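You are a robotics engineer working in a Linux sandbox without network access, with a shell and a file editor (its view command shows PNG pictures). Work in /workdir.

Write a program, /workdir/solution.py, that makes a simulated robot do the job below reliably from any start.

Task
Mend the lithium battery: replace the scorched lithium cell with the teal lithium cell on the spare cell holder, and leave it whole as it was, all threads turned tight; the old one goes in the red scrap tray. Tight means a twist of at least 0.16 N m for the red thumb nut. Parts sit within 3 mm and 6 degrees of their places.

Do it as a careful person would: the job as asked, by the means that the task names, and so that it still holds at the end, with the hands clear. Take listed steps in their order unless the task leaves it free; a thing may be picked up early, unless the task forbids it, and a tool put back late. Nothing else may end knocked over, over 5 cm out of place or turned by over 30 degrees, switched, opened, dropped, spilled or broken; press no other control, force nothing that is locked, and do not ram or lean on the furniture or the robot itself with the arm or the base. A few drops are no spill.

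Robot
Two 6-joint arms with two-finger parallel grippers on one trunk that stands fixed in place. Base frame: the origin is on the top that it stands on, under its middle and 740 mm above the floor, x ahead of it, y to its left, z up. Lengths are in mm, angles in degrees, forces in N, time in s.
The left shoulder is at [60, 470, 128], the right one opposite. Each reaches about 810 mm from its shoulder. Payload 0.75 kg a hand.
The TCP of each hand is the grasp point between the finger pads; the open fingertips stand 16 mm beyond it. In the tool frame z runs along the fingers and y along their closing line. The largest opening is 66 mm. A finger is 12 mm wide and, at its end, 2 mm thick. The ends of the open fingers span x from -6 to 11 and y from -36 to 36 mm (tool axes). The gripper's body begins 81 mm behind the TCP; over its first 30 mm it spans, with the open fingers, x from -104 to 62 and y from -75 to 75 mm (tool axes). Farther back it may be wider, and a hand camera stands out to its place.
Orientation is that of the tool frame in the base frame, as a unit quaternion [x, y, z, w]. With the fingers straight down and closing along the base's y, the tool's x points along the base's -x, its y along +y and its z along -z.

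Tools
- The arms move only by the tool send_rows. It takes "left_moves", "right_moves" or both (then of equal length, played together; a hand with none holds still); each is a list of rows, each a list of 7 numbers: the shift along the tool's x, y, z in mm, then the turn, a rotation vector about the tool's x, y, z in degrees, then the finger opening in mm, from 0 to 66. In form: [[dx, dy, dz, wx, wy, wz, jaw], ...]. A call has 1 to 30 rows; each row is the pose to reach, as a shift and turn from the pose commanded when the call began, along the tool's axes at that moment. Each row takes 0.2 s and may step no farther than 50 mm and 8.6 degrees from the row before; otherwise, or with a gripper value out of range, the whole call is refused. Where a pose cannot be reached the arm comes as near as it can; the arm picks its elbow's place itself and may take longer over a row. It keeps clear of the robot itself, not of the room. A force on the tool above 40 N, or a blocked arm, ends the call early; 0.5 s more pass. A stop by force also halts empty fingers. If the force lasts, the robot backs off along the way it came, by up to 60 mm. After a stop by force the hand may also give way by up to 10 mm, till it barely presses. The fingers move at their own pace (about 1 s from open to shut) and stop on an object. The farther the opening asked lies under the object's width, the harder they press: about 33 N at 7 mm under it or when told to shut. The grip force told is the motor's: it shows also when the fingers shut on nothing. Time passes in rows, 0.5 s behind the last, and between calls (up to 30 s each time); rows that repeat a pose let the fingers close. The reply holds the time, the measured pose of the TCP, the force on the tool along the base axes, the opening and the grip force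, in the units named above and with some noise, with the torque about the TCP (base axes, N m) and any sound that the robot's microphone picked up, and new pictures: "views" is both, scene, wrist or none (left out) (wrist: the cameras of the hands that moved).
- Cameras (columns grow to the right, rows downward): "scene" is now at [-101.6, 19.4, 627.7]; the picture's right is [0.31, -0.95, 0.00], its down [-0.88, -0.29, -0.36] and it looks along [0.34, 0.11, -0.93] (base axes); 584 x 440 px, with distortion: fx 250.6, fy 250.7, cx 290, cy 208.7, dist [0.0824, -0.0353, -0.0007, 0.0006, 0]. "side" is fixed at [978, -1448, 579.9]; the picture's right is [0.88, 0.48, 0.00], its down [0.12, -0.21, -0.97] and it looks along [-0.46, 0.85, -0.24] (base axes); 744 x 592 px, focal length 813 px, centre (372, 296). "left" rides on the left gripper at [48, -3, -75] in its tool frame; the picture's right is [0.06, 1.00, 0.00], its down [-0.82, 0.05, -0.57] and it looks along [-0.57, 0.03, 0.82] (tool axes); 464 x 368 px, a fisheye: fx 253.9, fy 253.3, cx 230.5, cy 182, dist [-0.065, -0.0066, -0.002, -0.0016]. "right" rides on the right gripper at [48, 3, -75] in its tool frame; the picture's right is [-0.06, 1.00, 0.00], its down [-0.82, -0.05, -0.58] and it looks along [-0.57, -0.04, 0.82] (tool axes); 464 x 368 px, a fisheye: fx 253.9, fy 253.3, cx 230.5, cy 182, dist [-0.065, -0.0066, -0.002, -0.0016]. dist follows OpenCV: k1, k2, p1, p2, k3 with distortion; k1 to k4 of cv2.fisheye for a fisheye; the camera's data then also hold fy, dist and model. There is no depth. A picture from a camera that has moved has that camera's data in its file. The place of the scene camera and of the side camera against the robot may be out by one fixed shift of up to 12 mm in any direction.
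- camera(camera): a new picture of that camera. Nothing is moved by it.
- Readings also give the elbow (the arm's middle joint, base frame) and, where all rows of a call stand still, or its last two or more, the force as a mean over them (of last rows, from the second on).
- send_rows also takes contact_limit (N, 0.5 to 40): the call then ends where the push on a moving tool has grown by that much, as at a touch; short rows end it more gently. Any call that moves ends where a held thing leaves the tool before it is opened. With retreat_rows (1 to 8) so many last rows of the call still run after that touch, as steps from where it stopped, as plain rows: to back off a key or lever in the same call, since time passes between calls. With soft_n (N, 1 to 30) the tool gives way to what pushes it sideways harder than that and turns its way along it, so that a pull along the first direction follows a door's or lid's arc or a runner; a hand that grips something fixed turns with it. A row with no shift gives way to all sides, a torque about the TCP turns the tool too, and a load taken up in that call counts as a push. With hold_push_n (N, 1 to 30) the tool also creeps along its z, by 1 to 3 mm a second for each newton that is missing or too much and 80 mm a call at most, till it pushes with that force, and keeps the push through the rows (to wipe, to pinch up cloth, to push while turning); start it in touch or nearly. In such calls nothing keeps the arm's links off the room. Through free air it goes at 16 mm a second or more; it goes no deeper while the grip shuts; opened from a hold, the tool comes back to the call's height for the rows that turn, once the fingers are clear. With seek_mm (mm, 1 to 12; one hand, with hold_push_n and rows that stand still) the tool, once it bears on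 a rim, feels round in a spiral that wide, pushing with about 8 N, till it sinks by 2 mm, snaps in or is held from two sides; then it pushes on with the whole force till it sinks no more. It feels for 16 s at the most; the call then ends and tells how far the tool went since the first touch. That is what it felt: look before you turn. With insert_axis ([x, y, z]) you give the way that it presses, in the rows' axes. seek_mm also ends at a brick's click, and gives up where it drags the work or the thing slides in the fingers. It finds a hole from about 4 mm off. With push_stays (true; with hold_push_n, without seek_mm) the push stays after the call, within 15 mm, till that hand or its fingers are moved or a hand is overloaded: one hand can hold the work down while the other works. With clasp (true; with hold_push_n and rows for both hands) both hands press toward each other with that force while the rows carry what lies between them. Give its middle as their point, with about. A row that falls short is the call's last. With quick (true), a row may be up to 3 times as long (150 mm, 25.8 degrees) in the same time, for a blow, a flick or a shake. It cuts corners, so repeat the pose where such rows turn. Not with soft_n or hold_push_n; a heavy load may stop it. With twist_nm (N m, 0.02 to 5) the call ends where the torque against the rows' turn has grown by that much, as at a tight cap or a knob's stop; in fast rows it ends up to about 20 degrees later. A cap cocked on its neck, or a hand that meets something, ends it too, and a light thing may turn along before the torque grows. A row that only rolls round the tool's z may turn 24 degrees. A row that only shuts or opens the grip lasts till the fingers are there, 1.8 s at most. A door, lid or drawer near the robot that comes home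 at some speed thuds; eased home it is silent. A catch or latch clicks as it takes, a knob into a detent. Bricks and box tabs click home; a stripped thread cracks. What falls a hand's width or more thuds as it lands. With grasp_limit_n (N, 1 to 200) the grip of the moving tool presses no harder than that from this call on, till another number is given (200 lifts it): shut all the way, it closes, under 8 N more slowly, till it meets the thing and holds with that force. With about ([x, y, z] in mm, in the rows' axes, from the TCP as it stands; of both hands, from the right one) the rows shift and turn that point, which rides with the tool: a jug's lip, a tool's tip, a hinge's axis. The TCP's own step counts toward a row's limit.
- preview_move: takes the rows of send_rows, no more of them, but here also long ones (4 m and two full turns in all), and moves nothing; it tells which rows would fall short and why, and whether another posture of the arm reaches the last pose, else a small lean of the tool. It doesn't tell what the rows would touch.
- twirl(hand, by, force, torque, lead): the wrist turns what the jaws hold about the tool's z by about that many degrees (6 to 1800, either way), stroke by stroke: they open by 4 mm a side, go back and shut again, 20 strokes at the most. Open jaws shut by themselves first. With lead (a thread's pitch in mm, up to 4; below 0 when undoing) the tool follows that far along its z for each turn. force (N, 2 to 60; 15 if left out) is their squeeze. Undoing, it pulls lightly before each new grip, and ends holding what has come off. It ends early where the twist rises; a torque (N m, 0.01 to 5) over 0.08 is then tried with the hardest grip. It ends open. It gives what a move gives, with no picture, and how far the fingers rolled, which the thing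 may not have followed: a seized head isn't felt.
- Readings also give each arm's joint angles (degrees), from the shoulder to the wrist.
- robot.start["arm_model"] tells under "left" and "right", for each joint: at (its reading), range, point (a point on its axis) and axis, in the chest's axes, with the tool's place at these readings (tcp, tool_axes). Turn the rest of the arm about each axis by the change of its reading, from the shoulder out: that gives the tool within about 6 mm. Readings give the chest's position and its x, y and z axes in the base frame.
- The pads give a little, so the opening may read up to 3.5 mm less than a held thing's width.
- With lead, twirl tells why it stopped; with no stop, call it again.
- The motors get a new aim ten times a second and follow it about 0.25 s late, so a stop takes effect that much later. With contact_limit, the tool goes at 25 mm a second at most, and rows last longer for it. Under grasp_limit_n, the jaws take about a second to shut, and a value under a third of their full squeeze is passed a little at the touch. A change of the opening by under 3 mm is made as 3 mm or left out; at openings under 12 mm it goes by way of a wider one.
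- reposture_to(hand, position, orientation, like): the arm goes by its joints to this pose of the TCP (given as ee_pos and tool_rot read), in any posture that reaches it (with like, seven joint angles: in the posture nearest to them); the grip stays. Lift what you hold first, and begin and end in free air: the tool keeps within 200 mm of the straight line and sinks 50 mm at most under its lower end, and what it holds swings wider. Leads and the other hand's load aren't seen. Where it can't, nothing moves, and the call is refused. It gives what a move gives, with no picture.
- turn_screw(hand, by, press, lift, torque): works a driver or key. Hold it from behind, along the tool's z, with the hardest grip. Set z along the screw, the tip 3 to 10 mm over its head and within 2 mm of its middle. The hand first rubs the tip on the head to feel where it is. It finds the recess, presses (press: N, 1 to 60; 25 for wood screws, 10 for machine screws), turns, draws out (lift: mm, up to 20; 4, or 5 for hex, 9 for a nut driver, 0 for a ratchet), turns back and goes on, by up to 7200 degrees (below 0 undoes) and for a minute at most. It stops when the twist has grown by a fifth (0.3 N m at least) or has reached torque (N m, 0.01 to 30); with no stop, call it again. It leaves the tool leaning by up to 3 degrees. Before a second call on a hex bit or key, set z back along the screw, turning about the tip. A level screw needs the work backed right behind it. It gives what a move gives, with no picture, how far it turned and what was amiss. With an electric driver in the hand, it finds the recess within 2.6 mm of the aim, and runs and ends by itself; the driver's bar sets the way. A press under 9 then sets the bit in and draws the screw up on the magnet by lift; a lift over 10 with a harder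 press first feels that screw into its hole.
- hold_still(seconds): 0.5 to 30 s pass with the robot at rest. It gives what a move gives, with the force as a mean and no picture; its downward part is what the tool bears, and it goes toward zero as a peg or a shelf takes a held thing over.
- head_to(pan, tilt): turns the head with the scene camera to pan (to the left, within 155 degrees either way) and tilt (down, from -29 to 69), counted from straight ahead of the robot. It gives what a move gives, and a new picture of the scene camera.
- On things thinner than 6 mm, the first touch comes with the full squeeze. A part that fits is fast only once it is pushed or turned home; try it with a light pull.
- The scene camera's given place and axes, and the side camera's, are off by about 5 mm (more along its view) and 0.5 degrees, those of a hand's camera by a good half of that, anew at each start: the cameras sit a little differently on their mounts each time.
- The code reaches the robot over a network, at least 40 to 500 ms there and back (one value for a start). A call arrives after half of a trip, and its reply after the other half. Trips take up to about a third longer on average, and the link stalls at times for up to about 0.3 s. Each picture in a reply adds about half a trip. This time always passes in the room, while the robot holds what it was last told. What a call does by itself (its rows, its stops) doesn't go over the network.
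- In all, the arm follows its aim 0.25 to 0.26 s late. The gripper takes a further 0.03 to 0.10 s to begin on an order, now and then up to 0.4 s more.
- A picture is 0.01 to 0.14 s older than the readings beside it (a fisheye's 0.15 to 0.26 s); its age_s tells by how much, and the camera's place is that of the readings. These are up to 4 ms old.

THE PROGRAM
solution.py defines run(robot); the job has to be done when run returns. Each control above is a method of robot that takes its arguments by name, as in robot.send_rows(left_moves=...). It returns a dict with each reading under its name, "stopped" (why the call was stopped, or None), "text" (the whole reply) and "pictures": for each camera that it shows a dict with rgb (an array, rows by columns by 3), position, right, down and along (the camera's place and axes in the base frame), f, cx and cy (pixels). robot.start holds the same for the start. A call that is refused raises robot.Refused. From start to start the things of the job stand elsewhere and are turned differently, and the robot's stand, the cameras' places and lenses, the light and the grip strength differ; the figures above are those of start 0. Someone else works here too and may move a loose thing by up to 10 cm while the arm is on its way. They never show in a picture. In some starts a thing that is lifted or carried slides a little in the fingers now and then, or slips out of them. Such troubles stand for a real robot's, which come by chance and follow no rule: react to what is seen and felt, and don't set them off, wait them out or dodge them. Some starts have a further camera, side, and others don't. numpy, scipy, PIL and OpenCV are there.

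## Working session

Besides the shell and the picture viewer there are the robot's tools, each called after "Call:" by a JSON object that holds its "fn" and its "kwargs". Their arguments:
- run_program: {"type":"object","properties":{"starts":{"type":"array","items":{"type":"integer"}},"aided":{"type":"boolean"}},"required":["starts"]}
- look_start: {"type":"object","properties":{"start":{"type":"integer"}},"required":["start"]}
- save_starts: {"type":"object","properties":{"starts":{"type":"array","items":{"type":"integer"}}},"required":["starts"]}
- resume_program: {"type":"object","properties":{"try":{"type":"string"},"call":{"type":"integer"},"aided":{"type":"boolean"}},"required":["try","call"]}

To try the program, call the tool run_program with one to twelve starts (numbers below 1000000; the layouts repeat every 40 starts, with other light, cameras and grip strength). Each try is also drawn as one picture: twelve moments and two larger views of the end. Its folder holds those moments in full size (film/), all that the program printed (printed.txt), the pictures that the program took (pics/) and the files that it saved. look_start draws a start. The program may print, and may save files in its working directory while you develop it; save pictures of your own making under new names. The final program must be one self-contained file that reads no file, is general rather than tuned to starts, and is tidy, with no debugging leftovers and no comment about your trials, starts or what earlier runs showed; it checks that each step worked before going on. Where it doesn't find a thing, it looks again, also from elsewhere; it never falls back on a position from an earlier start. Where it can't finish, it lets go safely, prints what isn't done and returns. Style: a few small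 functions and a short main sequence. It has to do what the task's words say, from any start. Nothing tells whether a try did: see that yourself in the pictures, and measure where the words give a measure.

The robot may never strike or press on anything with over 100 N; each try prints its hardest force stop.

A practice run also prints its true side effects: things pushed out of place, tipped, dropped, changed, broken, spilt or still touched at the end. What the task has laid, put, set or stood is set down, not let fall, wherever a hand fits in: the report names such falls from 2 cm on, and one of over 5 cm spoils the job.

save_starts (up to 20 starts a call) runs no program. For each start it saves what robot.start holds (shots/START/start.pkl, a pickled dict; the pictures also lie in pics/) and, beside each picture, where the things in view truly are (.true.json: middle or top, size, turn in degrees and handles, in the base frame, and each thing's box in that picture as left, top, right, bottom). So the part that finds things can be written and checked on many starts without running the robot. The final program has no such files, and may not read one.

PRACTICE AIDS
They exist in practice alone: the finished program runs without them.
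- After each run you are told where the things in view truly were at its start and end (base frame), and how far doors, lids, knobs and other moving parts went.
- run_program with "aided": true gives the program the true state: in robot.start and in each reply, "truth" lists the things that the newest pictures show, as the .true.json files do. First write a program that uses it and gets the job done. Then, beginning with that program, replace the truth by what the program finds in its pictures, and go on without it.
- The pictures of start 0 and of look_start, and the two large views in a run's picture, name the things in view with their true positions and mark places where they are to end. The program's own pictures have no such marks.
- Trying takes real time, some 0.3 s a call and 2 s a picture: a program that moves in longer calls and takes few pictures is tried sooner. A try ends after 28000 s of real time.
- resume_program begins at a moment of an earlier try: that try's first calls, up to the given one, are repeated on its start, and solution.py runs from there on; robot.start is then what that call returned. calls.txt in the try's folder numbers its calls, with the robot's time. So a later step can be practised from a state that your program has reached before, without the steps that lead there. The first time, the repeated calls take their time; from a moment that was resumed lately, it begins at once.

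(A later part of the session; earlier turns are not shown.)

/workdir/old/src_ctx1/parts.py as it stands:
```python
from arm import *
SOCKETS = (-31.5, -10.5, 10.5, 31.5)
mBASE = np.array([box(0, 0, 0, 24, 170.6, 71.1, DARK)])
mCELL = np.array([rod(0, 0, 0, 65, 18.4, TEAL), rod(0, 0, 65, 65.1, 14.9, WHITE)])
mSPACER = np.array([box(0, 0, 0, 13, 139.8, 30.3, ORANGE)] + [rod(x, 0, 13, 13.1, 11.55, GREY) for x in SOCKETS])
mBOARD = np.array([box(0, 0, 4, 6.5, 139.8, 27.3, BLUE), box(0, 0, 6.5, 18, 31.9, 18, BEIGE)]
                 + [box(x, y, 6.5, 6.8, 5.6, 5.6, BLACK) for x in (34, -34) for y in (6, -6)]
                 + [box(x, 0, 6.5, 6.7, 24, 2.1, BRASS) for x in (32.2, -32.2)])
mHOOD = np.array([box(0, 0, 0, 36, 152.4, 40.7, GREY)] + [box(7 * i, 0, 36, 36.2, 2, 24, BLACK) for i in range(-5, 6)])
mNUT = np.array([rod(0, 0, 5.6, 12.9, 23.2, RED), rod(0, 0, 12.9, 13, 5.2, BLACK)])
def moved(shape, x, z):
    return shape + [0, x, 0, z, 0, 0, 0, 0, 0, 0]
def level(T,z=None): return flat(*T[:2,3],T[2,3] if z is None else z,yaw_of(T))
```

View /workdir/runs/025_start57/film.png

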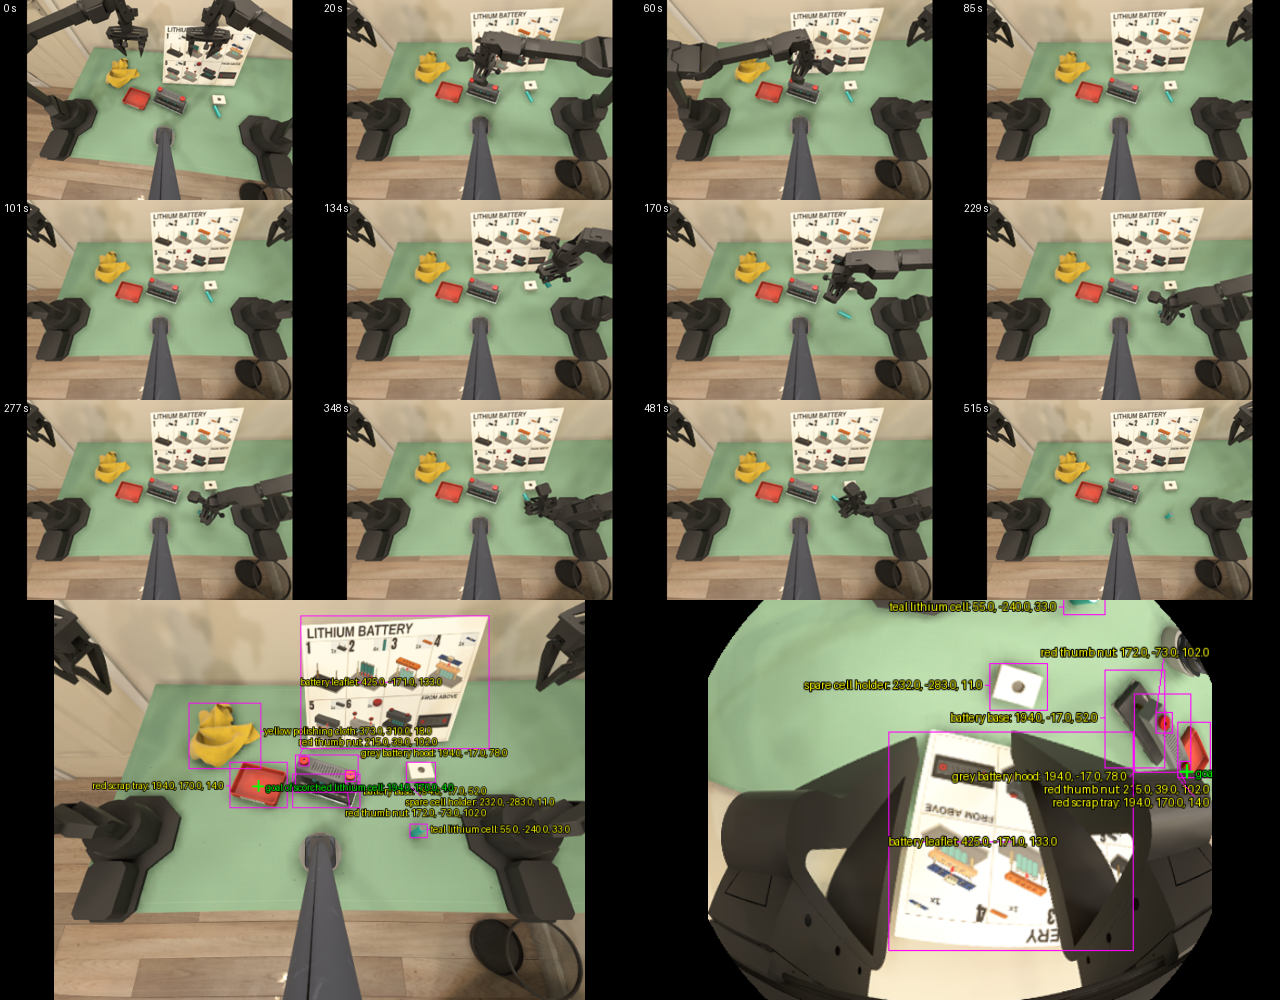

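```bash
cd /workdir && wc -l src/*.py && cat src/geo.py src/vis.py
```

```text
  253 src/arm.py
   39 src/base0.py
   28 src/bundle.py
   45 src/cam.py
    3 src/exp10.py
   28 src/exp2.py
   33 src/exp3.py
   12 src/exp4.py
   16 src/exp5.py
   26 src/exp6.py
   18 src/exp7.py
   21 src/exp8.py
   23 src/exp9.py
   20 src/fit0.py
   80 src/fit1.py
   84 src/geo.py
  557 src/job.py
   25 src/kin0.py
   14 src/parts.py
   83 src/rec.py
    1 src/saved.py
   89 src/scene.py
  204 src/vis.py
 1702 total
import cv2
import numpy as np
from scipy.optimize import least_squares
from scipy.spatial.transform import Rotation


# ---------------------------------------------------------------- poses (4 x 4, mm and degrees)

def pose(place=(0, 0, 0), turn=(0, 0, 0)):
    T = np.eye(4)
    T[:3, :3] = cv2.Rodrigues(np.radians(np.array(turn, float)))[0]
    T[:3, 3] = place
    return T


def flat(x=0, y=0, z=0, yaw=0):
    return pose((x, y, z), (0, 0, yaw))


def frame(place, axes):
    T = pose(place)
    T[:3, :3] = axes
    return T


def to_pose(v):
    return pose(v[:3], v[3:])


def to_vector(T):
    return np.r_[T[:3, 3], Rotation.from_matrix(T[:3, :3]).as_rotvec(degrees=True)]


def inv(T):
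    return frame(-T[:3, :3].T @ T[:3, 3], T[:3, :3].T)


def apply(T, points):
    return np.asarray(points, float) @ T[:3, :3].T + T[:3, 3]


def gap(goal, T):
    """Shift and turn, along the base's axes, that take T to the goal."""
    return to_vector(frame(goal[:3, 3] - T[:3, 3], goal[:3, :3] @ T[:3, :3].T))


def yaw_of(T):
    """The turn about the vertical, by the y axis, which stays level in all poses used here."""
    return np.degrees(np.arctan2(-T[0, 1], T[1, 1]))


def bearing(v):
    return np.degrees(np.arctan2(v[..., 1], v[..., 0]))


def wrap(angle):
    return (angle + 180) % 360 - 180


def best(fits):
    """The pair of score and pose with the highest score."""
    return max(fits, key=lambda fit: fit[0])


def raised(T, height):
    return pose((0, 0, height)) @ T


def norm(v):
    return np.linalg.norm(v, axis=-1)


def unit(v):
    return v / (norm(v)[..., None] + 1e-9)


def grid(*ranges):
    return np.stack(np.meshgrid(*ranges, indexing='ij'), -1).reshape(-1, len(ranges))


def span(half, step):
    return np.arange(-round(half / step), round(half / step) + 1) * step


from geo import *
# ---------------------------------------------------------------- pictures and shapes

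BENCH, GREY, DARK, BLACK = (135, 170, 125), (118, 116, 107), (58, 57, 52), (35, 30, 30)
RED, TEAL, BROWN, WHITE = (205, 60, 48), (56, 170, 150), (65, 45, 35), (225, 220, 210)
ORANGE, BLUE, BRASS, BEIGE = (230, 120, 35), (35, 65, 150), (200, 160, 70), (215, 205, 175)


def box(x, y, z0, z1, length, width, colour):
    return [0, x, y, (z0 + z1) / 2, length / 2, width / 2, (z1 - z0) / 2, *colour]


def rod(x, y, z0, z1, width, colour):
    return [1, *box(x, y, z0, z1, width, width, colour)[1:]]


def shifted(shape, place):
    return shape + np.r_[0, place, np.zeros(6)]


def corners(shape):
    return (shape[:, None, 1:4] + shape[:, None, 4:7] * grid([-1, 1], [-1, 1], [-1, 1])).reshape(-1, 3)


def cast(shape, T, rays):
    """Distance and colour at which rays from the origin meet a shape placed at T."""
    eye, half = inv(T)[:3, 3] - shape[:, 1:4], shape[:, 4:7]
    d = (rays @ T[:3, :3])[:, None] + 1e-9
    near, far = (-eye - half * np.sign(d)) / d, (-eye + half * np.sign(d)) / d
    a, b = (d[..., :2] ** 2).sum(-1), (d[..., :2] * eye[:, :2]).sum(-1)
    square = b * b - a * ((eye[:, :2] ** 2).sum(-1) - half[:, 0] ** 2)
    root, is_rod = np.sqrt(abs(square)) * np.sign(square), shape[:, 0] > 0
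    enter = np.where(is_rod, (-b - root) / a, near[..., :2].max(-1))
    leave = np.where(is_rod, (-b + root) / a, far[..., :2].min(-1))
    depth = np.maximum(enter, near[..., 2])
    depth[(depth > np.minimum(leave, far[..., 2])) | (depth < 0)] = 1e4
    hit = np.arange(len(rays)), depth.argmin(1)
    return depth[hit], shape[hit[1], 7:] * np.where(enter[hit] > near[..., 2][hit], .7, 1)[:, None]


def paint(bodies, rays):
    depth, colour = np.full(len(rays), 9e3), np.tile(np.array(BENCH, float), (len(rays), 1))
    for shape, T in bodies:
        d, c = cast(shape, T, rays)
        colour[d < depth] = c[d < depth]
        depth = np.minimum(depth, d)
    return depth, colour


def outline(shape, eye):
    """Points on a shape's edges as seen from the eye, and the edges' directions."""
    rows = []
    for solid in shape:
        middle, half = solid[1:4], solid[4:7]
        levels = np.array([[0, 0, 1], [0, 0, -1]])[:2 if half[2] > .3 else 1]
        if solid[0]:
            angles = np.linspace(0, 2 * np.pi, max(12, int(4 * half[0])), endpoint=False)
            ring = np.c_[np.cos(angles), np.sin(angles), 0 * angles]
            rows += [np.c_[middle + (ring + z) * half, np.cross([0, 0, 1], ring)] for z in levels]
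            x, y, _ = eye - middle
            angles = np.arctan2(y, x) + np.arccos(min(1, half[0] / np.hypot(x, y))) * np.array([1, -1])
            uprights, lines = np.c_[np.cos(angles), np.sin(angles), 0 * angles], []
        else:
            uprights = np.array([[1, 1, 0], [1, -1, 0], [-1, -1, 0], [-1, 1, 0]])
            lines = [(uprights[i] + z, uprights[i - 1] + z) for z in levels for i in range(4)]
        for a, b in lines + [(c - levels[0], c + levels[0]) for c in uprights]:
            count = int(norm((b - a) * half) / 2.5)
            along = (np.arange(count)[:, None] + .5) / max(count, 1)
            rows.append(np.c_[middle + (a + along * (b - a)) * half, np.tile(unit(b - a), (count, 1))])
    return np.hsplit(np.vstack(rows), 2)


class View:
    """A picture with its lens; T is the camera's pose and mask the pixels that show the room."""

    def __init__(self, picture, T=None):
        self.rgb = picture['rgb']
        self.image = cv2.GaussianBlur(self.rgb.astype(np.float32), (0, 0), .7)
        self.fisheye, self.dist = picture.get('model') == 'fisheye', np.array(picture.get('dist', np.zeros(5)), float)
        self.K = np.array([[picture['f'], 0, picture['cx']], [0, picture.get('fy', picture['f']), picture['cy']], [0, 0, 1]])
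        given = frame(picture['position'], np.c_[picture['right'], picture['down'], picture['along']])
        self.T = given if T is None else T
        self.mask = np.zeros(self.rgb.shape[:2], np.uint8)
        cv2.circle(self.mask, (int(picture['cx']), int(picture['cy'])), 245 if self.fisheye else 999, 1, -1)
        self.mask[:3] = self.mask[-3:] = self.mask[:, :3] = self.mask[:, -3:] = 0

    def pixels(self, points):
        """Where points in the camera's frame appear."""
        k, r = self.dist, norm(points[..., :2]) + 1e-9
        if self.fisheye:
            t = np.arctan2(r, points[..., 2])
            bent = t * np.polyval([*k[::-1], 1], t * t)
        else:
            t = np.minimum(r / np.maximum(points[..., 2], 1e-3), 1.7)
            bent = t * np.polyval([k[4], k[1], k[0], 1], t * t)
        return points[..., :2] * (bent / r)[..., None] * np.diag(self.K)[:2] + self.K[:2, 2]

    def rays(self, pixels):
        undistort = cv2.fisheye.undistortPoints if self.fisheye else cv2.undistortPoints
        xy = undistort(np.array(pixels, float).reshape(-1, 1, 2), self.K, self.dist)[:, 0]
        return unit(np.c_[xy, np.ones(len(xy))])

    def sample(self, pixels, image=None):
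        spots = pixels.reshape(len(pixels), -1, 2).astype(np.float32)
        values = cv2.remap(self.image if image is None else image, spots, None, cv2.INTER_CUBIC, borderMode=cv2.BORDER_REPLICATE)
        return values.reshape(*pixels.shape[:-1], -1)

    def shows(self, pixels):
        column, row = np.clip(np.round(pixels).astype(int), 0, np.array(self.mask.shape[::-1]) - 1).T
        return self.mask[row, column] > 0

    def across(self, T, points, directions):
        """Pixels of edge points and the edges' normals in the picture."""
        pixels = self.pixels(apply(T, points))
        along = unit(self.pixels(apply(T, points + .1 * directions)) - pixels)
        return pixels, along[:, ::-1] * [-1, 1]

    def edges(self, shape, T, others=()):
        """The visible edge points of a shape at T (camera frame), with the change of colour due across each."""
        points, directions = outline(shape, inv(T)[:3, 3])
        pixels, normals = self.across(T, points, directions)
        seen, bodies = apply(T, points), [(shape, T), *others]
        keep = self.shows(pixels) & (seen[:, 2] > 10)
        keep[keep] = paint(bodies, unit(seen[keep]))[0] > norm(seen[keep]) - .5
        change = np.zeros_like(points)
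        if keep.any():
            sides = [paint(bodies, self.rays((pixels + side * normals)[keep]))[1] for side in (1, -1)]
            change[keep] = sides[0] - sides[1]
        change -= .5 * change.mean(1, keepdims=True)
        keep = norm(change) > 15
        return points[keep], directions[keep], unit(change[keep])

    def snap(self, pixels, normals, change, reach):
        """The nearby pixels at which the colour changes as it should, and how clearly (0 to 1)."""
        steps = np.arange(-reach - 1, reach + 1.1, .5)
        profile = (self.sample(pixels[:, None] + normals[:, None] * steps[:, None]) * change[:, None]).sum(-1)
        slope = profile[:, 2:] - profile[:, :-2]
        a, b, c, steps = slope[:, :-2], slope[:, 1:-1], slope[:, 2:], steps[2:-2]
        peaks = b * (b >= a) * (b >= c)
        peak = np.arange(len(b)), (peaks * np.exp(-.5 * (steps / reach) ** 2)).argmax(1)
        shift = steps[peak[1]] + .25 * np.clip((a - c)[peak] / np.minimum((a - 2 * b + c)[peak], -1e-6), -2, 2)
        return pixels + shift[:, None] * normals, np.clip((peaks[peak] - 3) / 10, 0, 1)

    def search(self, edges, poses, blur):
        """The pose among many whose edges match the picture best."""
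        points, directions, change = (a[::len(a) // 150 + 1] for a in edges)
        step = self.across(poses[len(poses) // 2], points, directions)[1] * blur * 1.6
        image, scores = cv2.GaussianBlur(self.image, (0, 0), blur), []
        for some in np.array_split(poses, len(poses) // 2000 + 1):
            pixels = self.pixels(points @ some[:, :3, :3].transpose(0, 2, 1) + some[:, None, :3, 3])
            match = ((self.sample(pixels + step, image) - self.sample(pixels - step, image)) * change).sum(-1)
            scores.append(np.tanh(np.maximum(match, -10) / 40).mean(1))
        return poses[np.concatenate(scores).argmax()]

    def refine(self, edges_at, prior, slack, T, reaches):
        """Pulls the pose T onto the edges in the picture; gives it, the share of edges met and their weight."""
        v, hold = to_vector(inv(prior) @ T), 1 / np.square(slack)
        for reach in reaches:
            points, directions, change = edges_at(prior @ to_pose(v))
            if len(points) < 12:
                return T, 0, np.diag(hold)
            pixels, normals = self.across(prior @ to_pose(v), points, directions)
            found, clear = self.snap(pixels, normals, change, reach)

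            def miss(v):
                return ((self.pixels(apply(prior @ to_pose(v), points)) - found) * normals).sum(1)

            for _ in range(4):
                r = miss(v)
                J = np.stack([miss(v + .01 * e) - r for e in np.eye(6)], 1) / .01
                weighted = J.T * clear / (4 + (8 * r / reach) ** 2)
                v = v - np.linalg.solve(weighted @ J + np.diag(hold), weighted @ r + hold * v)
        self.last = points, prior @ to_pose(v), clear * (abs(miss(v)) < 1)  #DEV
        return prior @ to_pose(v), np.mean(clear * (abs(miss(v)) < 1)), weighted @ J

    def fit(self, shape, guess, pivot, reach, turn, slack, others=()):
        """Match and pose of a shape that lies within reach and turn of the guess, along the pivot's axes."""
        to_camera, inside = inv(self.T), inv(pivot) @ guess
        others = [(s, to_camera @ T) for s, T in others]

        def edges_at(T):
            points, directions, change = self.edges(shape, T @ inside, others)
            return apply(inside, points), directions @ inside[:3, :3].T, change

        T = prior = to_camera @ pivot
        for blur in (3, 1.2):
            edges, step = edges_at(T), 1.6 * blur * norm(prior[:3, 3]) / self.K[0, 0]
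            if len(edges[0]) < 12:
                return 0, guess
            swing = min(turn, np.degrees(step / abs(edges[0][:, :2]).max())) or 1
            moves = grid(span(reach, step), span(reach, step), [0], span(turn, swing))
            T = self.search(edges, T @ np.array([flat(*move) for move in moves]), blur)
            reach, turn = min(reach, 1.5 * step), min(turn, 1.5 * swing)
        T, match, self.weight = self.refine(edges_at, prior, slack, T, (5, 3, 2, 1.5))
        return match, self.T @ T @ inside

    def settle(self, shape, guess, reach, turn, others=(), rise=2):
        """Match and pose of a shape that rests level, within about rise of the guessed height."""
        points = apply(guess, corners(shape))
        pivot = flat(*points.mean(0)[:2], points[:, 2].max(), yaw_of(guess))
        match, T = self.fit(shape, guess, pivot, reach, turn, [9 + reach, 9 + reach, rise, .7, .7, .1 + turn], others)
        move = inv(pivot) @ T @ inv(guess) @ pivot
        return match, pivot @ flat(*move[:3, 3], yaw_of(move)) @ inv(pivot) @ guess
```

```bash
cd /workdir && cat src/parts.py
```

```text
from vis import *
SOCKETS = (-31.5, -10.5, 10.5, 31.5)
BASE = np.array([box(0, 0, 0, 24, 170.6, 71.1, DARK)])
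CELL = np.array([rod(0, 0, 0, 65, 18.4, TEAL), rod(0, 0, 65, 65.1, 14.9, WHITE)])
SCORCHED = np.array([rod(0, 0, 0, 65, 18.4, BROWN), CELL[1]])
SPACER = np.array([box(0, 0, 0, 13, 139.8, 30.3, ORANGE)] + [rod(x, 0, 13, 13.1, 11.55, GREY) for x in SOCKETS])
BOARD = np.array([box(0, 0, 4, 6.5, 139.8, 27.3, BLUE), box(0, 0, 6.5, 18, 31.9, 18, BEIGE)]
                 + [box(x, y, 6.5, 6.8, 5.6, 5.6, BLACK) for x in (34, -34) for y in (6, -6)]
                 + [box(x, 0, 6.5, 6.7, 24, 2.1, BRASS) for x in (32.2, -32.2)])
HOOD = np.array([box(0, 0, 0, 36, 152.4, 40.7, GREY)] + [box(7 * i, 0, 36, 36.2, 2, 24, BLACK) for i in range(-5, 6)])
NUT = np.array([rod(0, 0, 5.6, 12.9, 23.2, RED), rod(0, 0, 12.9, 13, 5.2, BLACK)])
TRAY = np.array([box(0, 0, 0, 28, 130, 100, RED)])
```

```bash
cd /workdir && cat src/scene.py
```

```text
from parts import *
# ---------------------------------------------------------------- the bench from above

MESH, MAST = 4, 45
MAP = grid(np.arange(-260, 561, MESH), np.arange(-560, 561, MESH)).reshape(206, -1, 2)


def tint(rgb):
    r, g, b = np.moveaxis(np.log(np.maximum(rgb, 0) + 8.), -1, 0)
    return np.stack([r - g, b - g, (r + g + b) / 20], -1)


def likeness(view, colour):
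    """How like the colour each pixel is (0 to 1), with the bench as the reference for white."""
    green = -tint(view.image)[..., :2].max(-1)
    low, high = np.percentile(green[view.mask > 0], [75, 95])
    balanced = view.image * BENCH / np.median(view.image[(green > low) & (green < high)], 0)
    scale = norm(tint(colour) - tint(GREY if colour == BENCH else BENCH))
    return np.float32(view.mask * np.clip(1.7 - 2 * norm(tint(balanced) - tint(colour)) / scale, 0, 1))


def from_above(view, image, height):
    points = apply(inv(view.T), np.dstack([MAP, np.full(MAP.shape[:2], height)]))
    return np.clip(view.sample(view.pixels(points), image)[..., 0], 0, 1) * (points[..., 2] > 0)


def marks(shape, rest, ring):
    """Groups of points, each with the colour that shows there when the shape rests on the bench."""
    groups = {}
    for index, solid in enumerate(shape):
        points = solid[1:4] + solid[4:7] * grid(*(np.linspace(-1, 1, int(h / 12) + 2) * (1 - 5 / max(h, 7)) for h in solid[4:7]))
        above = shape[index + 1:]
        hidden = (abs(points[:, None, :2] - above[:, 1:3]) < above[:, 4:6] + 3).all(-1) & (above[:, 6] > 1)
        if solid[6] > 1:
            groups.setdefault(tuple(solid[7:]), []).extend(apply(rest, points[~hidden.any(1)]))
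    half = abs(apply(rest, corners(shape))).max(0)[:2] + ring
    around = np.array([(x, y) for x, y in grid(span(1, .5), span(1, .5)) if max(abs(x), abs(y)) == 1]) * half
    return [(colour, np.array(points)) for colour, points in groups.items() if points] + [(BENCH, np.c_[around, 0 * around[:, 0]])]


def find(view, shape, rest, ring, allowed=1):
    """Score (0 to 1) and likeliest pose of a shape that rests on the bench, by its colours."""
    groups, layers = marks(shape, rest, ring), {}
    for colour, points in groups:
        like = likeness(view, colour)
        layers.update({(colour, z): from_above(view, like, z) for z in set(points[:, 2].round())})
    found = []
    for yaw in range(0, 180, 10):
        score = allowed
        for colour, points in groups:
            cells = np.round(apply(flat(yaw=yaw), points)[:, :2] / MESH).astype(int)
            share = np.mean([np.roll(layers[colour, z], -cell, (0, 1)) for cell, z in zip(cells, points[:, 2].round())], 0)
            score = score * share ** (1 / len(groups))
        score = cv2.GaussianBlur(score, (0, 0), .8)
        found.append((score.max(), flat(*MAP.reshape(-1, 2)[score.argmax()], 0, yaw) @ rest))
    return best(found)


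def distance(mask):
    """How far each cell of the map lies inside the mask; below 0 outside it."""
    inside, outside = (cv2.distanceTransform(np.uint8(m), cv2.DIST_L2, 5) for m in (mask, ~mask))
    return MESH * (inside - outside)


def covered(points):
    """The cells of the map under the hull of the points."""
    cells = np.int32((points[:, :2] - MAP[0, 0]) / MESH + .5)[:, ::-1].copy()
    return cv2.fillConvexPoly(np.zeros(MAP.shape[:2], np.uint8), cv2.convexHull(cells), 1)


class Bench:
    """The free room over the bench; whatever is not known is taken to rise steeply from its outline."""

    def __init__(self, view, bodies):
        bare = np.uint8(cv2.medianBlur(from_above(view, likeness(view, BENCH), 0), 3) > .8)
        known, eye = np.zeros(bare.shape), view.T[:3, 3]
        for points in [apply(T, corners(solid[None])) for shape, T in bodies for solid in shape]:
            bare |= cv2.dilate(covered(eye + (points - eye) * eye[2] / (eye[2] - points[:, 2:])), np.ones((5, 5)))
            known = np.maximum(known, covered(points) * points[:, 2].max())
        height = np.maximum(known, 2 * distance(cv2.morphologyEx(bare, cv2.MORPH_OPEN, np.ones((7, 7))) == 0))
        height[norm(MAP) < MAST] = 999
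        self.space = np.stack([distance(height <= z) for z in range(0, 300, 5)], -1)

    def room(self, points):
        """How far the nearest of the points is, sideways, from anything that reaches its height."""
        cells = np.clip((points - [*MAP[0, 0], 5]) / [MESH, MESH, 5] + .5, 0, np.array(self.space.shape) - 1)
        return self.space[tuple(np.moveaxis(cells.astype(int), -1, 0))].min(-1)
```

```bash
cd /workdir && cat src/arm.py
```

```text
from scene import *
# ---------------------------------------------------------------- the arms

JOINTS, CLEARANCE, TIGHT = [0, 1, 3, 4, 5, 6], 130, .16
MOUNT = {'left': pose((47.6, -2.8, -75.3), (-28.07, -26.44, 83.62)),
         'right': pose((47.5, 2.75, -75.3), (-26.86, -28.52, 90.2))}
FRICTION = np.array([.12, .9, .35, .1, .12, .12])
FINGER_EDGES = np.array([[[-12.8, 0, -50.6], [-2.07, 0, 13.2]], [[-.15, 0, 16.15], [6.5, 0, 16.15]],
                         [[8.32, 3.6, 14.6], [14.46, 9.81, -10]]])
FINGER_RIM = np.array([[-18, 0, -70], [-2.5, -1, 17], [9, -1, 18], [9, 4, 18], [15, 11, -7], [18, 32, -25], [22, 60, -50]])
DOWN = pose(turn=(0, 180, 0))


class Trouble(Exception):
    """A step that did not work, with the thing that has to be looked for, if any."""

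    def __init__(self, message, thing=None):
        super().__init__(message)
        self.thing = thing


class Arm:
    """An arm whose joint errors are learnt from its camera and whose friction is learnt from its readings."""

    def __init__(self, robot, side):
        self.robot, self.side, self.jaw, self.held = robot, side, 66, None
        model, chest = robot.start['arm_model'][side], np.array(robot.start['chest position'])
        self.zero, self.limits, points, axes = (np.array(model[key])[JOINTS] for key in ('at', 'range', 'point', 'axis'))
        self.tool = frame(model['tcp'] + chest, Rotation.from_matrix(np.transpose(model['tool_axes'])).as_matrix())
        self.signs = np.sign([axes[0, 2], 1, 1, 1, 1, axes[5] @ self.tool[:3, 2]])
        self.points, self.axes, self.zero = points + chest, unit(axes) * self.signs[:, None], self.zero * self.signs
        self.limits = np.sort(self.limits * self.signs[:, None])
        self.limits[3], self.limits[4, 0] = (-100, 100), 15
        self.errors, self.mount = np.zeros(8), MOUNT[side]
        self.shoulder = self.points[0, :2]
        self.home = flat(230, .8 * self.shoulder[1], 330, -20 * np.sign(self.shoulder[1])) @ DOWN
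        self.sag, self.doubt = np.zeros(6), 4
        self.read(robot.start)
        self.command = self.nominal(self.q)

    def chain(self, q):
        """The tool's pose at these true joint angles and its rates of change with them."""
        T, axes, points = np.eye(4), [], []
        for axis, point, angle in zip(self.axes, self.points, q - self.zero):
            axes.append(T[:3, :3] @ axis)
            points.append(apply(T, point))
            turn = pose(turn=axis * angle)
            T = T @ frame(point - apply(turn, point), turn[:3, :3])
        T = T @ self.tool
        return T, np.c_[np.radians(np.cross(axes, T[:3, 3] - points)), axes].T

    def nominal(self, q):
        return self.chain(q)[0]

    def bend(self, q, errors):
        """How far the joints truly are from their readings: offsets, and give under the arm's weight."""
        lever = self.chain(q)[1][2, 1:3] - [-7, -5]
        return errors[:6] + np.r_[0, errors[6:] * lever, 0, 0, 0]

    def actual(self, q, errors=None):
        return self.nominal(q + self.bend(q, self.errors if errors is None else errors))

    def solve(self, goal, q, bent=True):
        for _ in range(25):
            T, rates = self.chain(q + bent * self.bend(q, self.errors))
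            miss = gap(goal, T)
            if abs(miss).max() < .01:
                return q
            step = np.linalg.solve(rates.T @ rates + 1e-4 * np.eye(6), rates.T @ miss)
            q = q + step * min(1, 25 / abs(step).max())
        return None

    def joints_for(self, goal, margin=8):
        """Joint angles, elbow up and clear of their limits, for a pose of the tool; None if out of reach."""
        q = np.array([bearing(goal[:2, 3] - self.shoulder), 0, 90, 0, 90, 0])
        q[5] = to_vector(inv(self.nominal(q)) @ goal)[5]
        q = self.solve(goal, q)
        if q is not None:
            q[5] = wrap(q[5])
            if (q > self.limits[:, 0] + margin).all() and (q < self.limits[:, 1] - margin).all():
                return q
        return None

    def excess(self, place):
        """How far a place lies beyond the reach of the upright hand."""
        return norm(place[..., :2] - self.shoulder) - np.sqrt(600 ** 2 - (place[..., 2] + 72) ** 2)

    def within_reach(self, goal):
        away = goal[:2, 3] - self.shoulder
        return pose((*unit(away) * (max(200 - norm(away), 0) - max(self.excess(goal[:3, 3]), 0)), 0)) @ goal

    def read(self, reply):
        side = self.side
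        told = frame(reply[side + '_ee_pos'], Rotation.from_quat(reply[side + '_tool_rot']).as_matrix())
        angles = np.array(reply[side + '_joint angles'])[JOINTS] * self.signs
        T, rates = self.chain(angles)
        trust = np.array([1, 1, 1, .5, .5, .5])
        self.q = angles + np.linalg.lstsq(np.r_[rates * trust[:, None], np.eye(6) * .5], np.r_[gap(told, T) * trust, np.zeros(6)], rcond=None)[0]
        self.T, self.width, self.reply = self.actual(self.q), reply[side + '_width'], reply
        return reply

    def send(self, aims, **options):
        """Sends joint aims as rows, in as many steps and calls as they need."""
        poses = [self.command]
        for aim in aims:
            last = poses[-1]
            v = to_vector(inv(last) @ self.nominal(aim))
            count = int(max(norm(v[:3]) / 45, norm(v[3:]) / 8.3)) + 1
            poses += [last @ to_pose(v * (i + 1) / count) for i in range(count)]
        for first in range(1, len(poses), 20):
            if not self.rows([to_vector(inv(self.command) @ T) for T in poses[first:first + 20]], **options):
                return False
        return True

    def path(self, goal, q1, stride):
        """Joint angles along the straight line to the goal, bent round the mast and the shoulder."""
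        count = int(max(norm(goal[:3, 3] - self.T[:3, 3]) / stride, abs(q1 - self.q).max() / 7.5)) + 1
        places, angles = np.linspace(self.T[:3, 3], goal[:3, 3], count + 1), np.linspace(self.q, q1, count + 1)
        for middle, radius in ((0, 170), (self.shoulder, 220)):
            away = places[:, :2] - middle
            places[:, :2] += unit(away) * np.maximum(min(radius, *norm(away[[0, -1]])) - norm(away), 0)[:, None]
        way = [self.solve(frame(place, self.actual(q)[:3, :3]), q) for place, q in zip(places[1:-1], angles[1:-1])]
        return [q for q in way if q is not None] + [q1]

    def step(self, goal, stride=12, **options):
        """One straight move: each joint is led by its friction and then left at rest."""
        q1 = self.joints_for(goal, 1)
        if q1 is None:
            raise Trouble('the %s arm cannot reach %s' % (self.side, goal[:3, 3].round()))
        if abs(q1 - self.q)[1] < .3:
            q1 = self.spare_shoulder(q1)
        way = np.array([self.q] + self.path(goal, q1, stride))
        lead = np.clip(np.diff(way, axis=0) * (len(way) - 1) / .15, -1, 1) * FRICTION
        led = way[1:] + lead
        if not self.send(np.array([way[0] + lead[0], *led, led[-1], q1]) + self.sag, **options):
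            return False
        REC.notes.append(('step', len(REC.log) - 1, self.side, way[0], q1, self.q, self.sag.copy(), gap(goal, self.T)))  #DEV
        self.sag = self.sag + self.doubt / (self.doubt + 1) * np.clip(q1 - self.q, -1.5, 1.5)
        self.doubt = self.doubt / (self.doubt + 1) + .1 + norm(q1 - way[0]) / 30
        return True

    def spare_shoulder(self, q):
        """Angles for the same place that leave the shoulder, the stickiest joint, where it is."""
        rates = self.chain(q)[1] * np.array([[1], [1], [1], [.3], [.3], [.3]])
        back = self.q[1] - q[1]
        return q + np.insert(np.linalg.lstsq(np.delete(rates, 1, 1), -rates[:, 1] * back, rcond=None)[0], 1, back)

    def rows(self, rows, **options):
        """Sends rows of shift and turn with the present opening; tells whether they ran to their end."""
        self.read(self.robot.send_rows(**{self.side + '_moves': [[*map(float, row), float(self.jaw)] for row in rows]}, **options))
        whole = not self.reply['stopped'] and 'out of reach' not in self.reply['text']
        if whole:
            self.command = self.command @ to_pose(np.array(rows[-1], float))
        else:
            print('   STOP', str(self.reply['stopped'])[:120], [l for l in self.reply['text'].split('\n') if 'out of reach' in l])  #DEV
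            self.command, self.doubt = self.nominal(self.q), 2
        if self.held and self.width < self.held.width - 6:
            raise Trouble('the %s has slipped out of the fingers' % self.held.name, self.held)
        return whole

    def roll(self, angle, jaw, pace=23.5, **options):
        """Sets the fingers, then turns the wrist alone; above 0 is clockwise from above."""
        first, self.jaw = [0] * (jaw != self.jaw), jaw
        turns = np.linspace(0, angle, int(abs(angle) / pace) + 2)[1:29]
        return self.rows([[0, 0, 0, 0, 0, turn] for turn in [*first, *turns, turns[-1]]], **options)

    def leeway(self, sense):
        """How far the wrist can turn on in that sense."""
        told = self.reply.get(self.side + " joints allow a turn about the tool's z of", (360, 360))
        return max(0, min(160 - sense * self.q[5], abs(told[int(sense < 0)]) - 5))

    def twist(self):
        """The torque of the wrist's motor, in N m."""
        return -self.nominal(self.q)[:3, 2] @ self.reply[self.side + '_moment']

    def tighten(self, drag):
        """Turns what is gripped on in small steps; tells whether the twist beyond the drag got well over TIGHT."""
        twists = [0, 0]
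        while sorted(twists)[-2] < 1.5 * TIGHT and len(twists) < 12 and self.leeway(1) > 8:
            self.roll(7, 0)
            twists.append(self.twist() - drag)
        print('   tighten drag %.2f' % drag, np.array(twists[2:]) * 100)  #DEV
        return sorted(twists)[-2] > 1.25 * TIGHT

    def move(self, goal, within=4, stride=30):
        """Goes to the goal and corrects until the tool is that near."""
        for allowance in (0, 0, 0, 0, 0, 2.5):
            self.step(goal, stride)
            if norm(gap(goal, self.T) * [1, 1, .6, .7, .7, 1]) < within + allowance:
                return
        raise Trouble('the %s hand does not get to %s' % (self.side, goal[:3, 3].round()))

    def travel(self, goal):
        """Goes over everything on the bench, and ends upright above the goal."""
        def over(T):
            height, outward = max(T[2, 3], CLEARANCE + (self.held.grip if self.held else 20)), bearing(T[:2, 3] - self.shoulder)
            return self.within_reach(flat(*T[:2, 3], height, outward + np.clip(wrap(yaw_of(T) - outward), -163, 163)) @ DOWN)

        if over(self.T)[2, 3] > self.T[2, 3] + 15:
            self.step(over(self.T), 30)
        self.move(over(goal), 12, 40)

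    def grip(self, jaw, **options):
        self.jaw = jaw
        self.rows(np.zeros((1, 6)), **options)

    def view(self):
        """A picture of the hand's camera, with the fingers masked."""
        if self.side not in self.reply['pictures'] or self.reply is self.robot.start:
            self.grip(self.jaw, views='wrist')
        view = View(self.reply['pictures'][self.side], self.T @ self.mount)
        rim = np.linspace(FINGER_RIM[:-1], FINGER_RIM[1:], 6, axis=1).reshape(-1, 3) + [0, self.width / 2, 0]
        for side in (1, -1):
            pixels = view.pixels(apply(inv(self.mount), rim * [1, side, 1]))
            corners = [[230 + side * 400, pixels[-1, 1]], [230 + side * 400, 500], [pixels[0, 0], 500]]
            cv2.fillPoly(view.mask, [np.r_[pixels, corners].astype(np.int32)], 0)
        REC.notes.append(('view', len(REC.log) - 1, self.side, REC.tag, view.T, self.T, self.mount, view.mask))  #DEV
        return view

    def find_mount(self):
        """Places the camera on the hand by the outline of the open fingers."""
        self.grip(66, views='wrist')
        view = self.view()
        points = np.linspace(FINGER_EDGES[:, 0], FINGER_EDGES[:, 1], 24, axis=1).reshape(-1, 3) + [0, 33, 0]
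        directions = np.repeat(unit(FINGER_EDGES[:, 1] - FINGER_EDGES[:, 0]), 24, 0)
        edges = np.r_[points, points * [1, -1, 1]], np.r_[directions, directions * [-1, 1, -1]], np.full((144, 3), -.577)
        prior = inv(MOUNT[self.side])
        T = view.search(edges, prior @ np.array([pose(v) for v in grid(span(8, 1), span(6, 1), span(9, 3))]), 1.5)
        camera = MOUNT[self.side][:3, 3]
        edges = (edges[0] - camera, *edges[1:])
        T, match, _ = view.refine(lambda T: edges, prior @ pose(camera), [6, 6, 8, .6, .6, .6], T @ pose(camera), (4, 3, 2, 1.5))
        print('mount', self.side, gap(pose(camera) @ inv(T), MOUNT[self.side]), '%.2f' % match)  #DEV
        if match < .4:
            raise Trouble('the %s camera does not show its fingers clearly' % self.side)
        self.mount = self.first_mount = pose(camera) @ inv(T)

    def calibrate(self, sights, guess, doubt):
        """Finds the joint errors from sights (joint angles, pose in the camera, weight) of a thing near the guess."""
        floor = np.diag([.3, .3, .4, .15, .15, .1]) ** 2
        roots = [np.linalg.cholesky(np.linalg.inv(np.linalg.inv(w + 1e-3 * np.eye(6)) + floor)).T for _, _, w in sights]
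        spread = [1, 1.5, 1.5, 2, 3, 2, .1, .1, .3, .3, .3, .7, .7, .7, doubt, doubt, doubt]

        def miss(x):
            thing, mount = guess @ flat(x[14], x[15], 0, x[16]), to_pose(x[8:14]) @ self.first_mount
            misses = [root @ to_vector(inv(self.actual(q, x[:8]) @ mount @ T) @ thing) for (q, T, _), root in zip(sights, roots)]
            return np.concatenate(misses + [x / spread])

        x = least_squares(miss, np.r_[self.errors, np.zeros(9)], loss='soft_l1', f_scale=2, max_nfev=30).x
        self.errors, self.mount = x[:8], to_pose(x[8:14]) @ self.first_mount
        self.T = self.actual(self.q)
        return guess @ flat(x[14], x[15], 0, x[16]), np.sqrt(np.mean(miss(x) ** 2))
```

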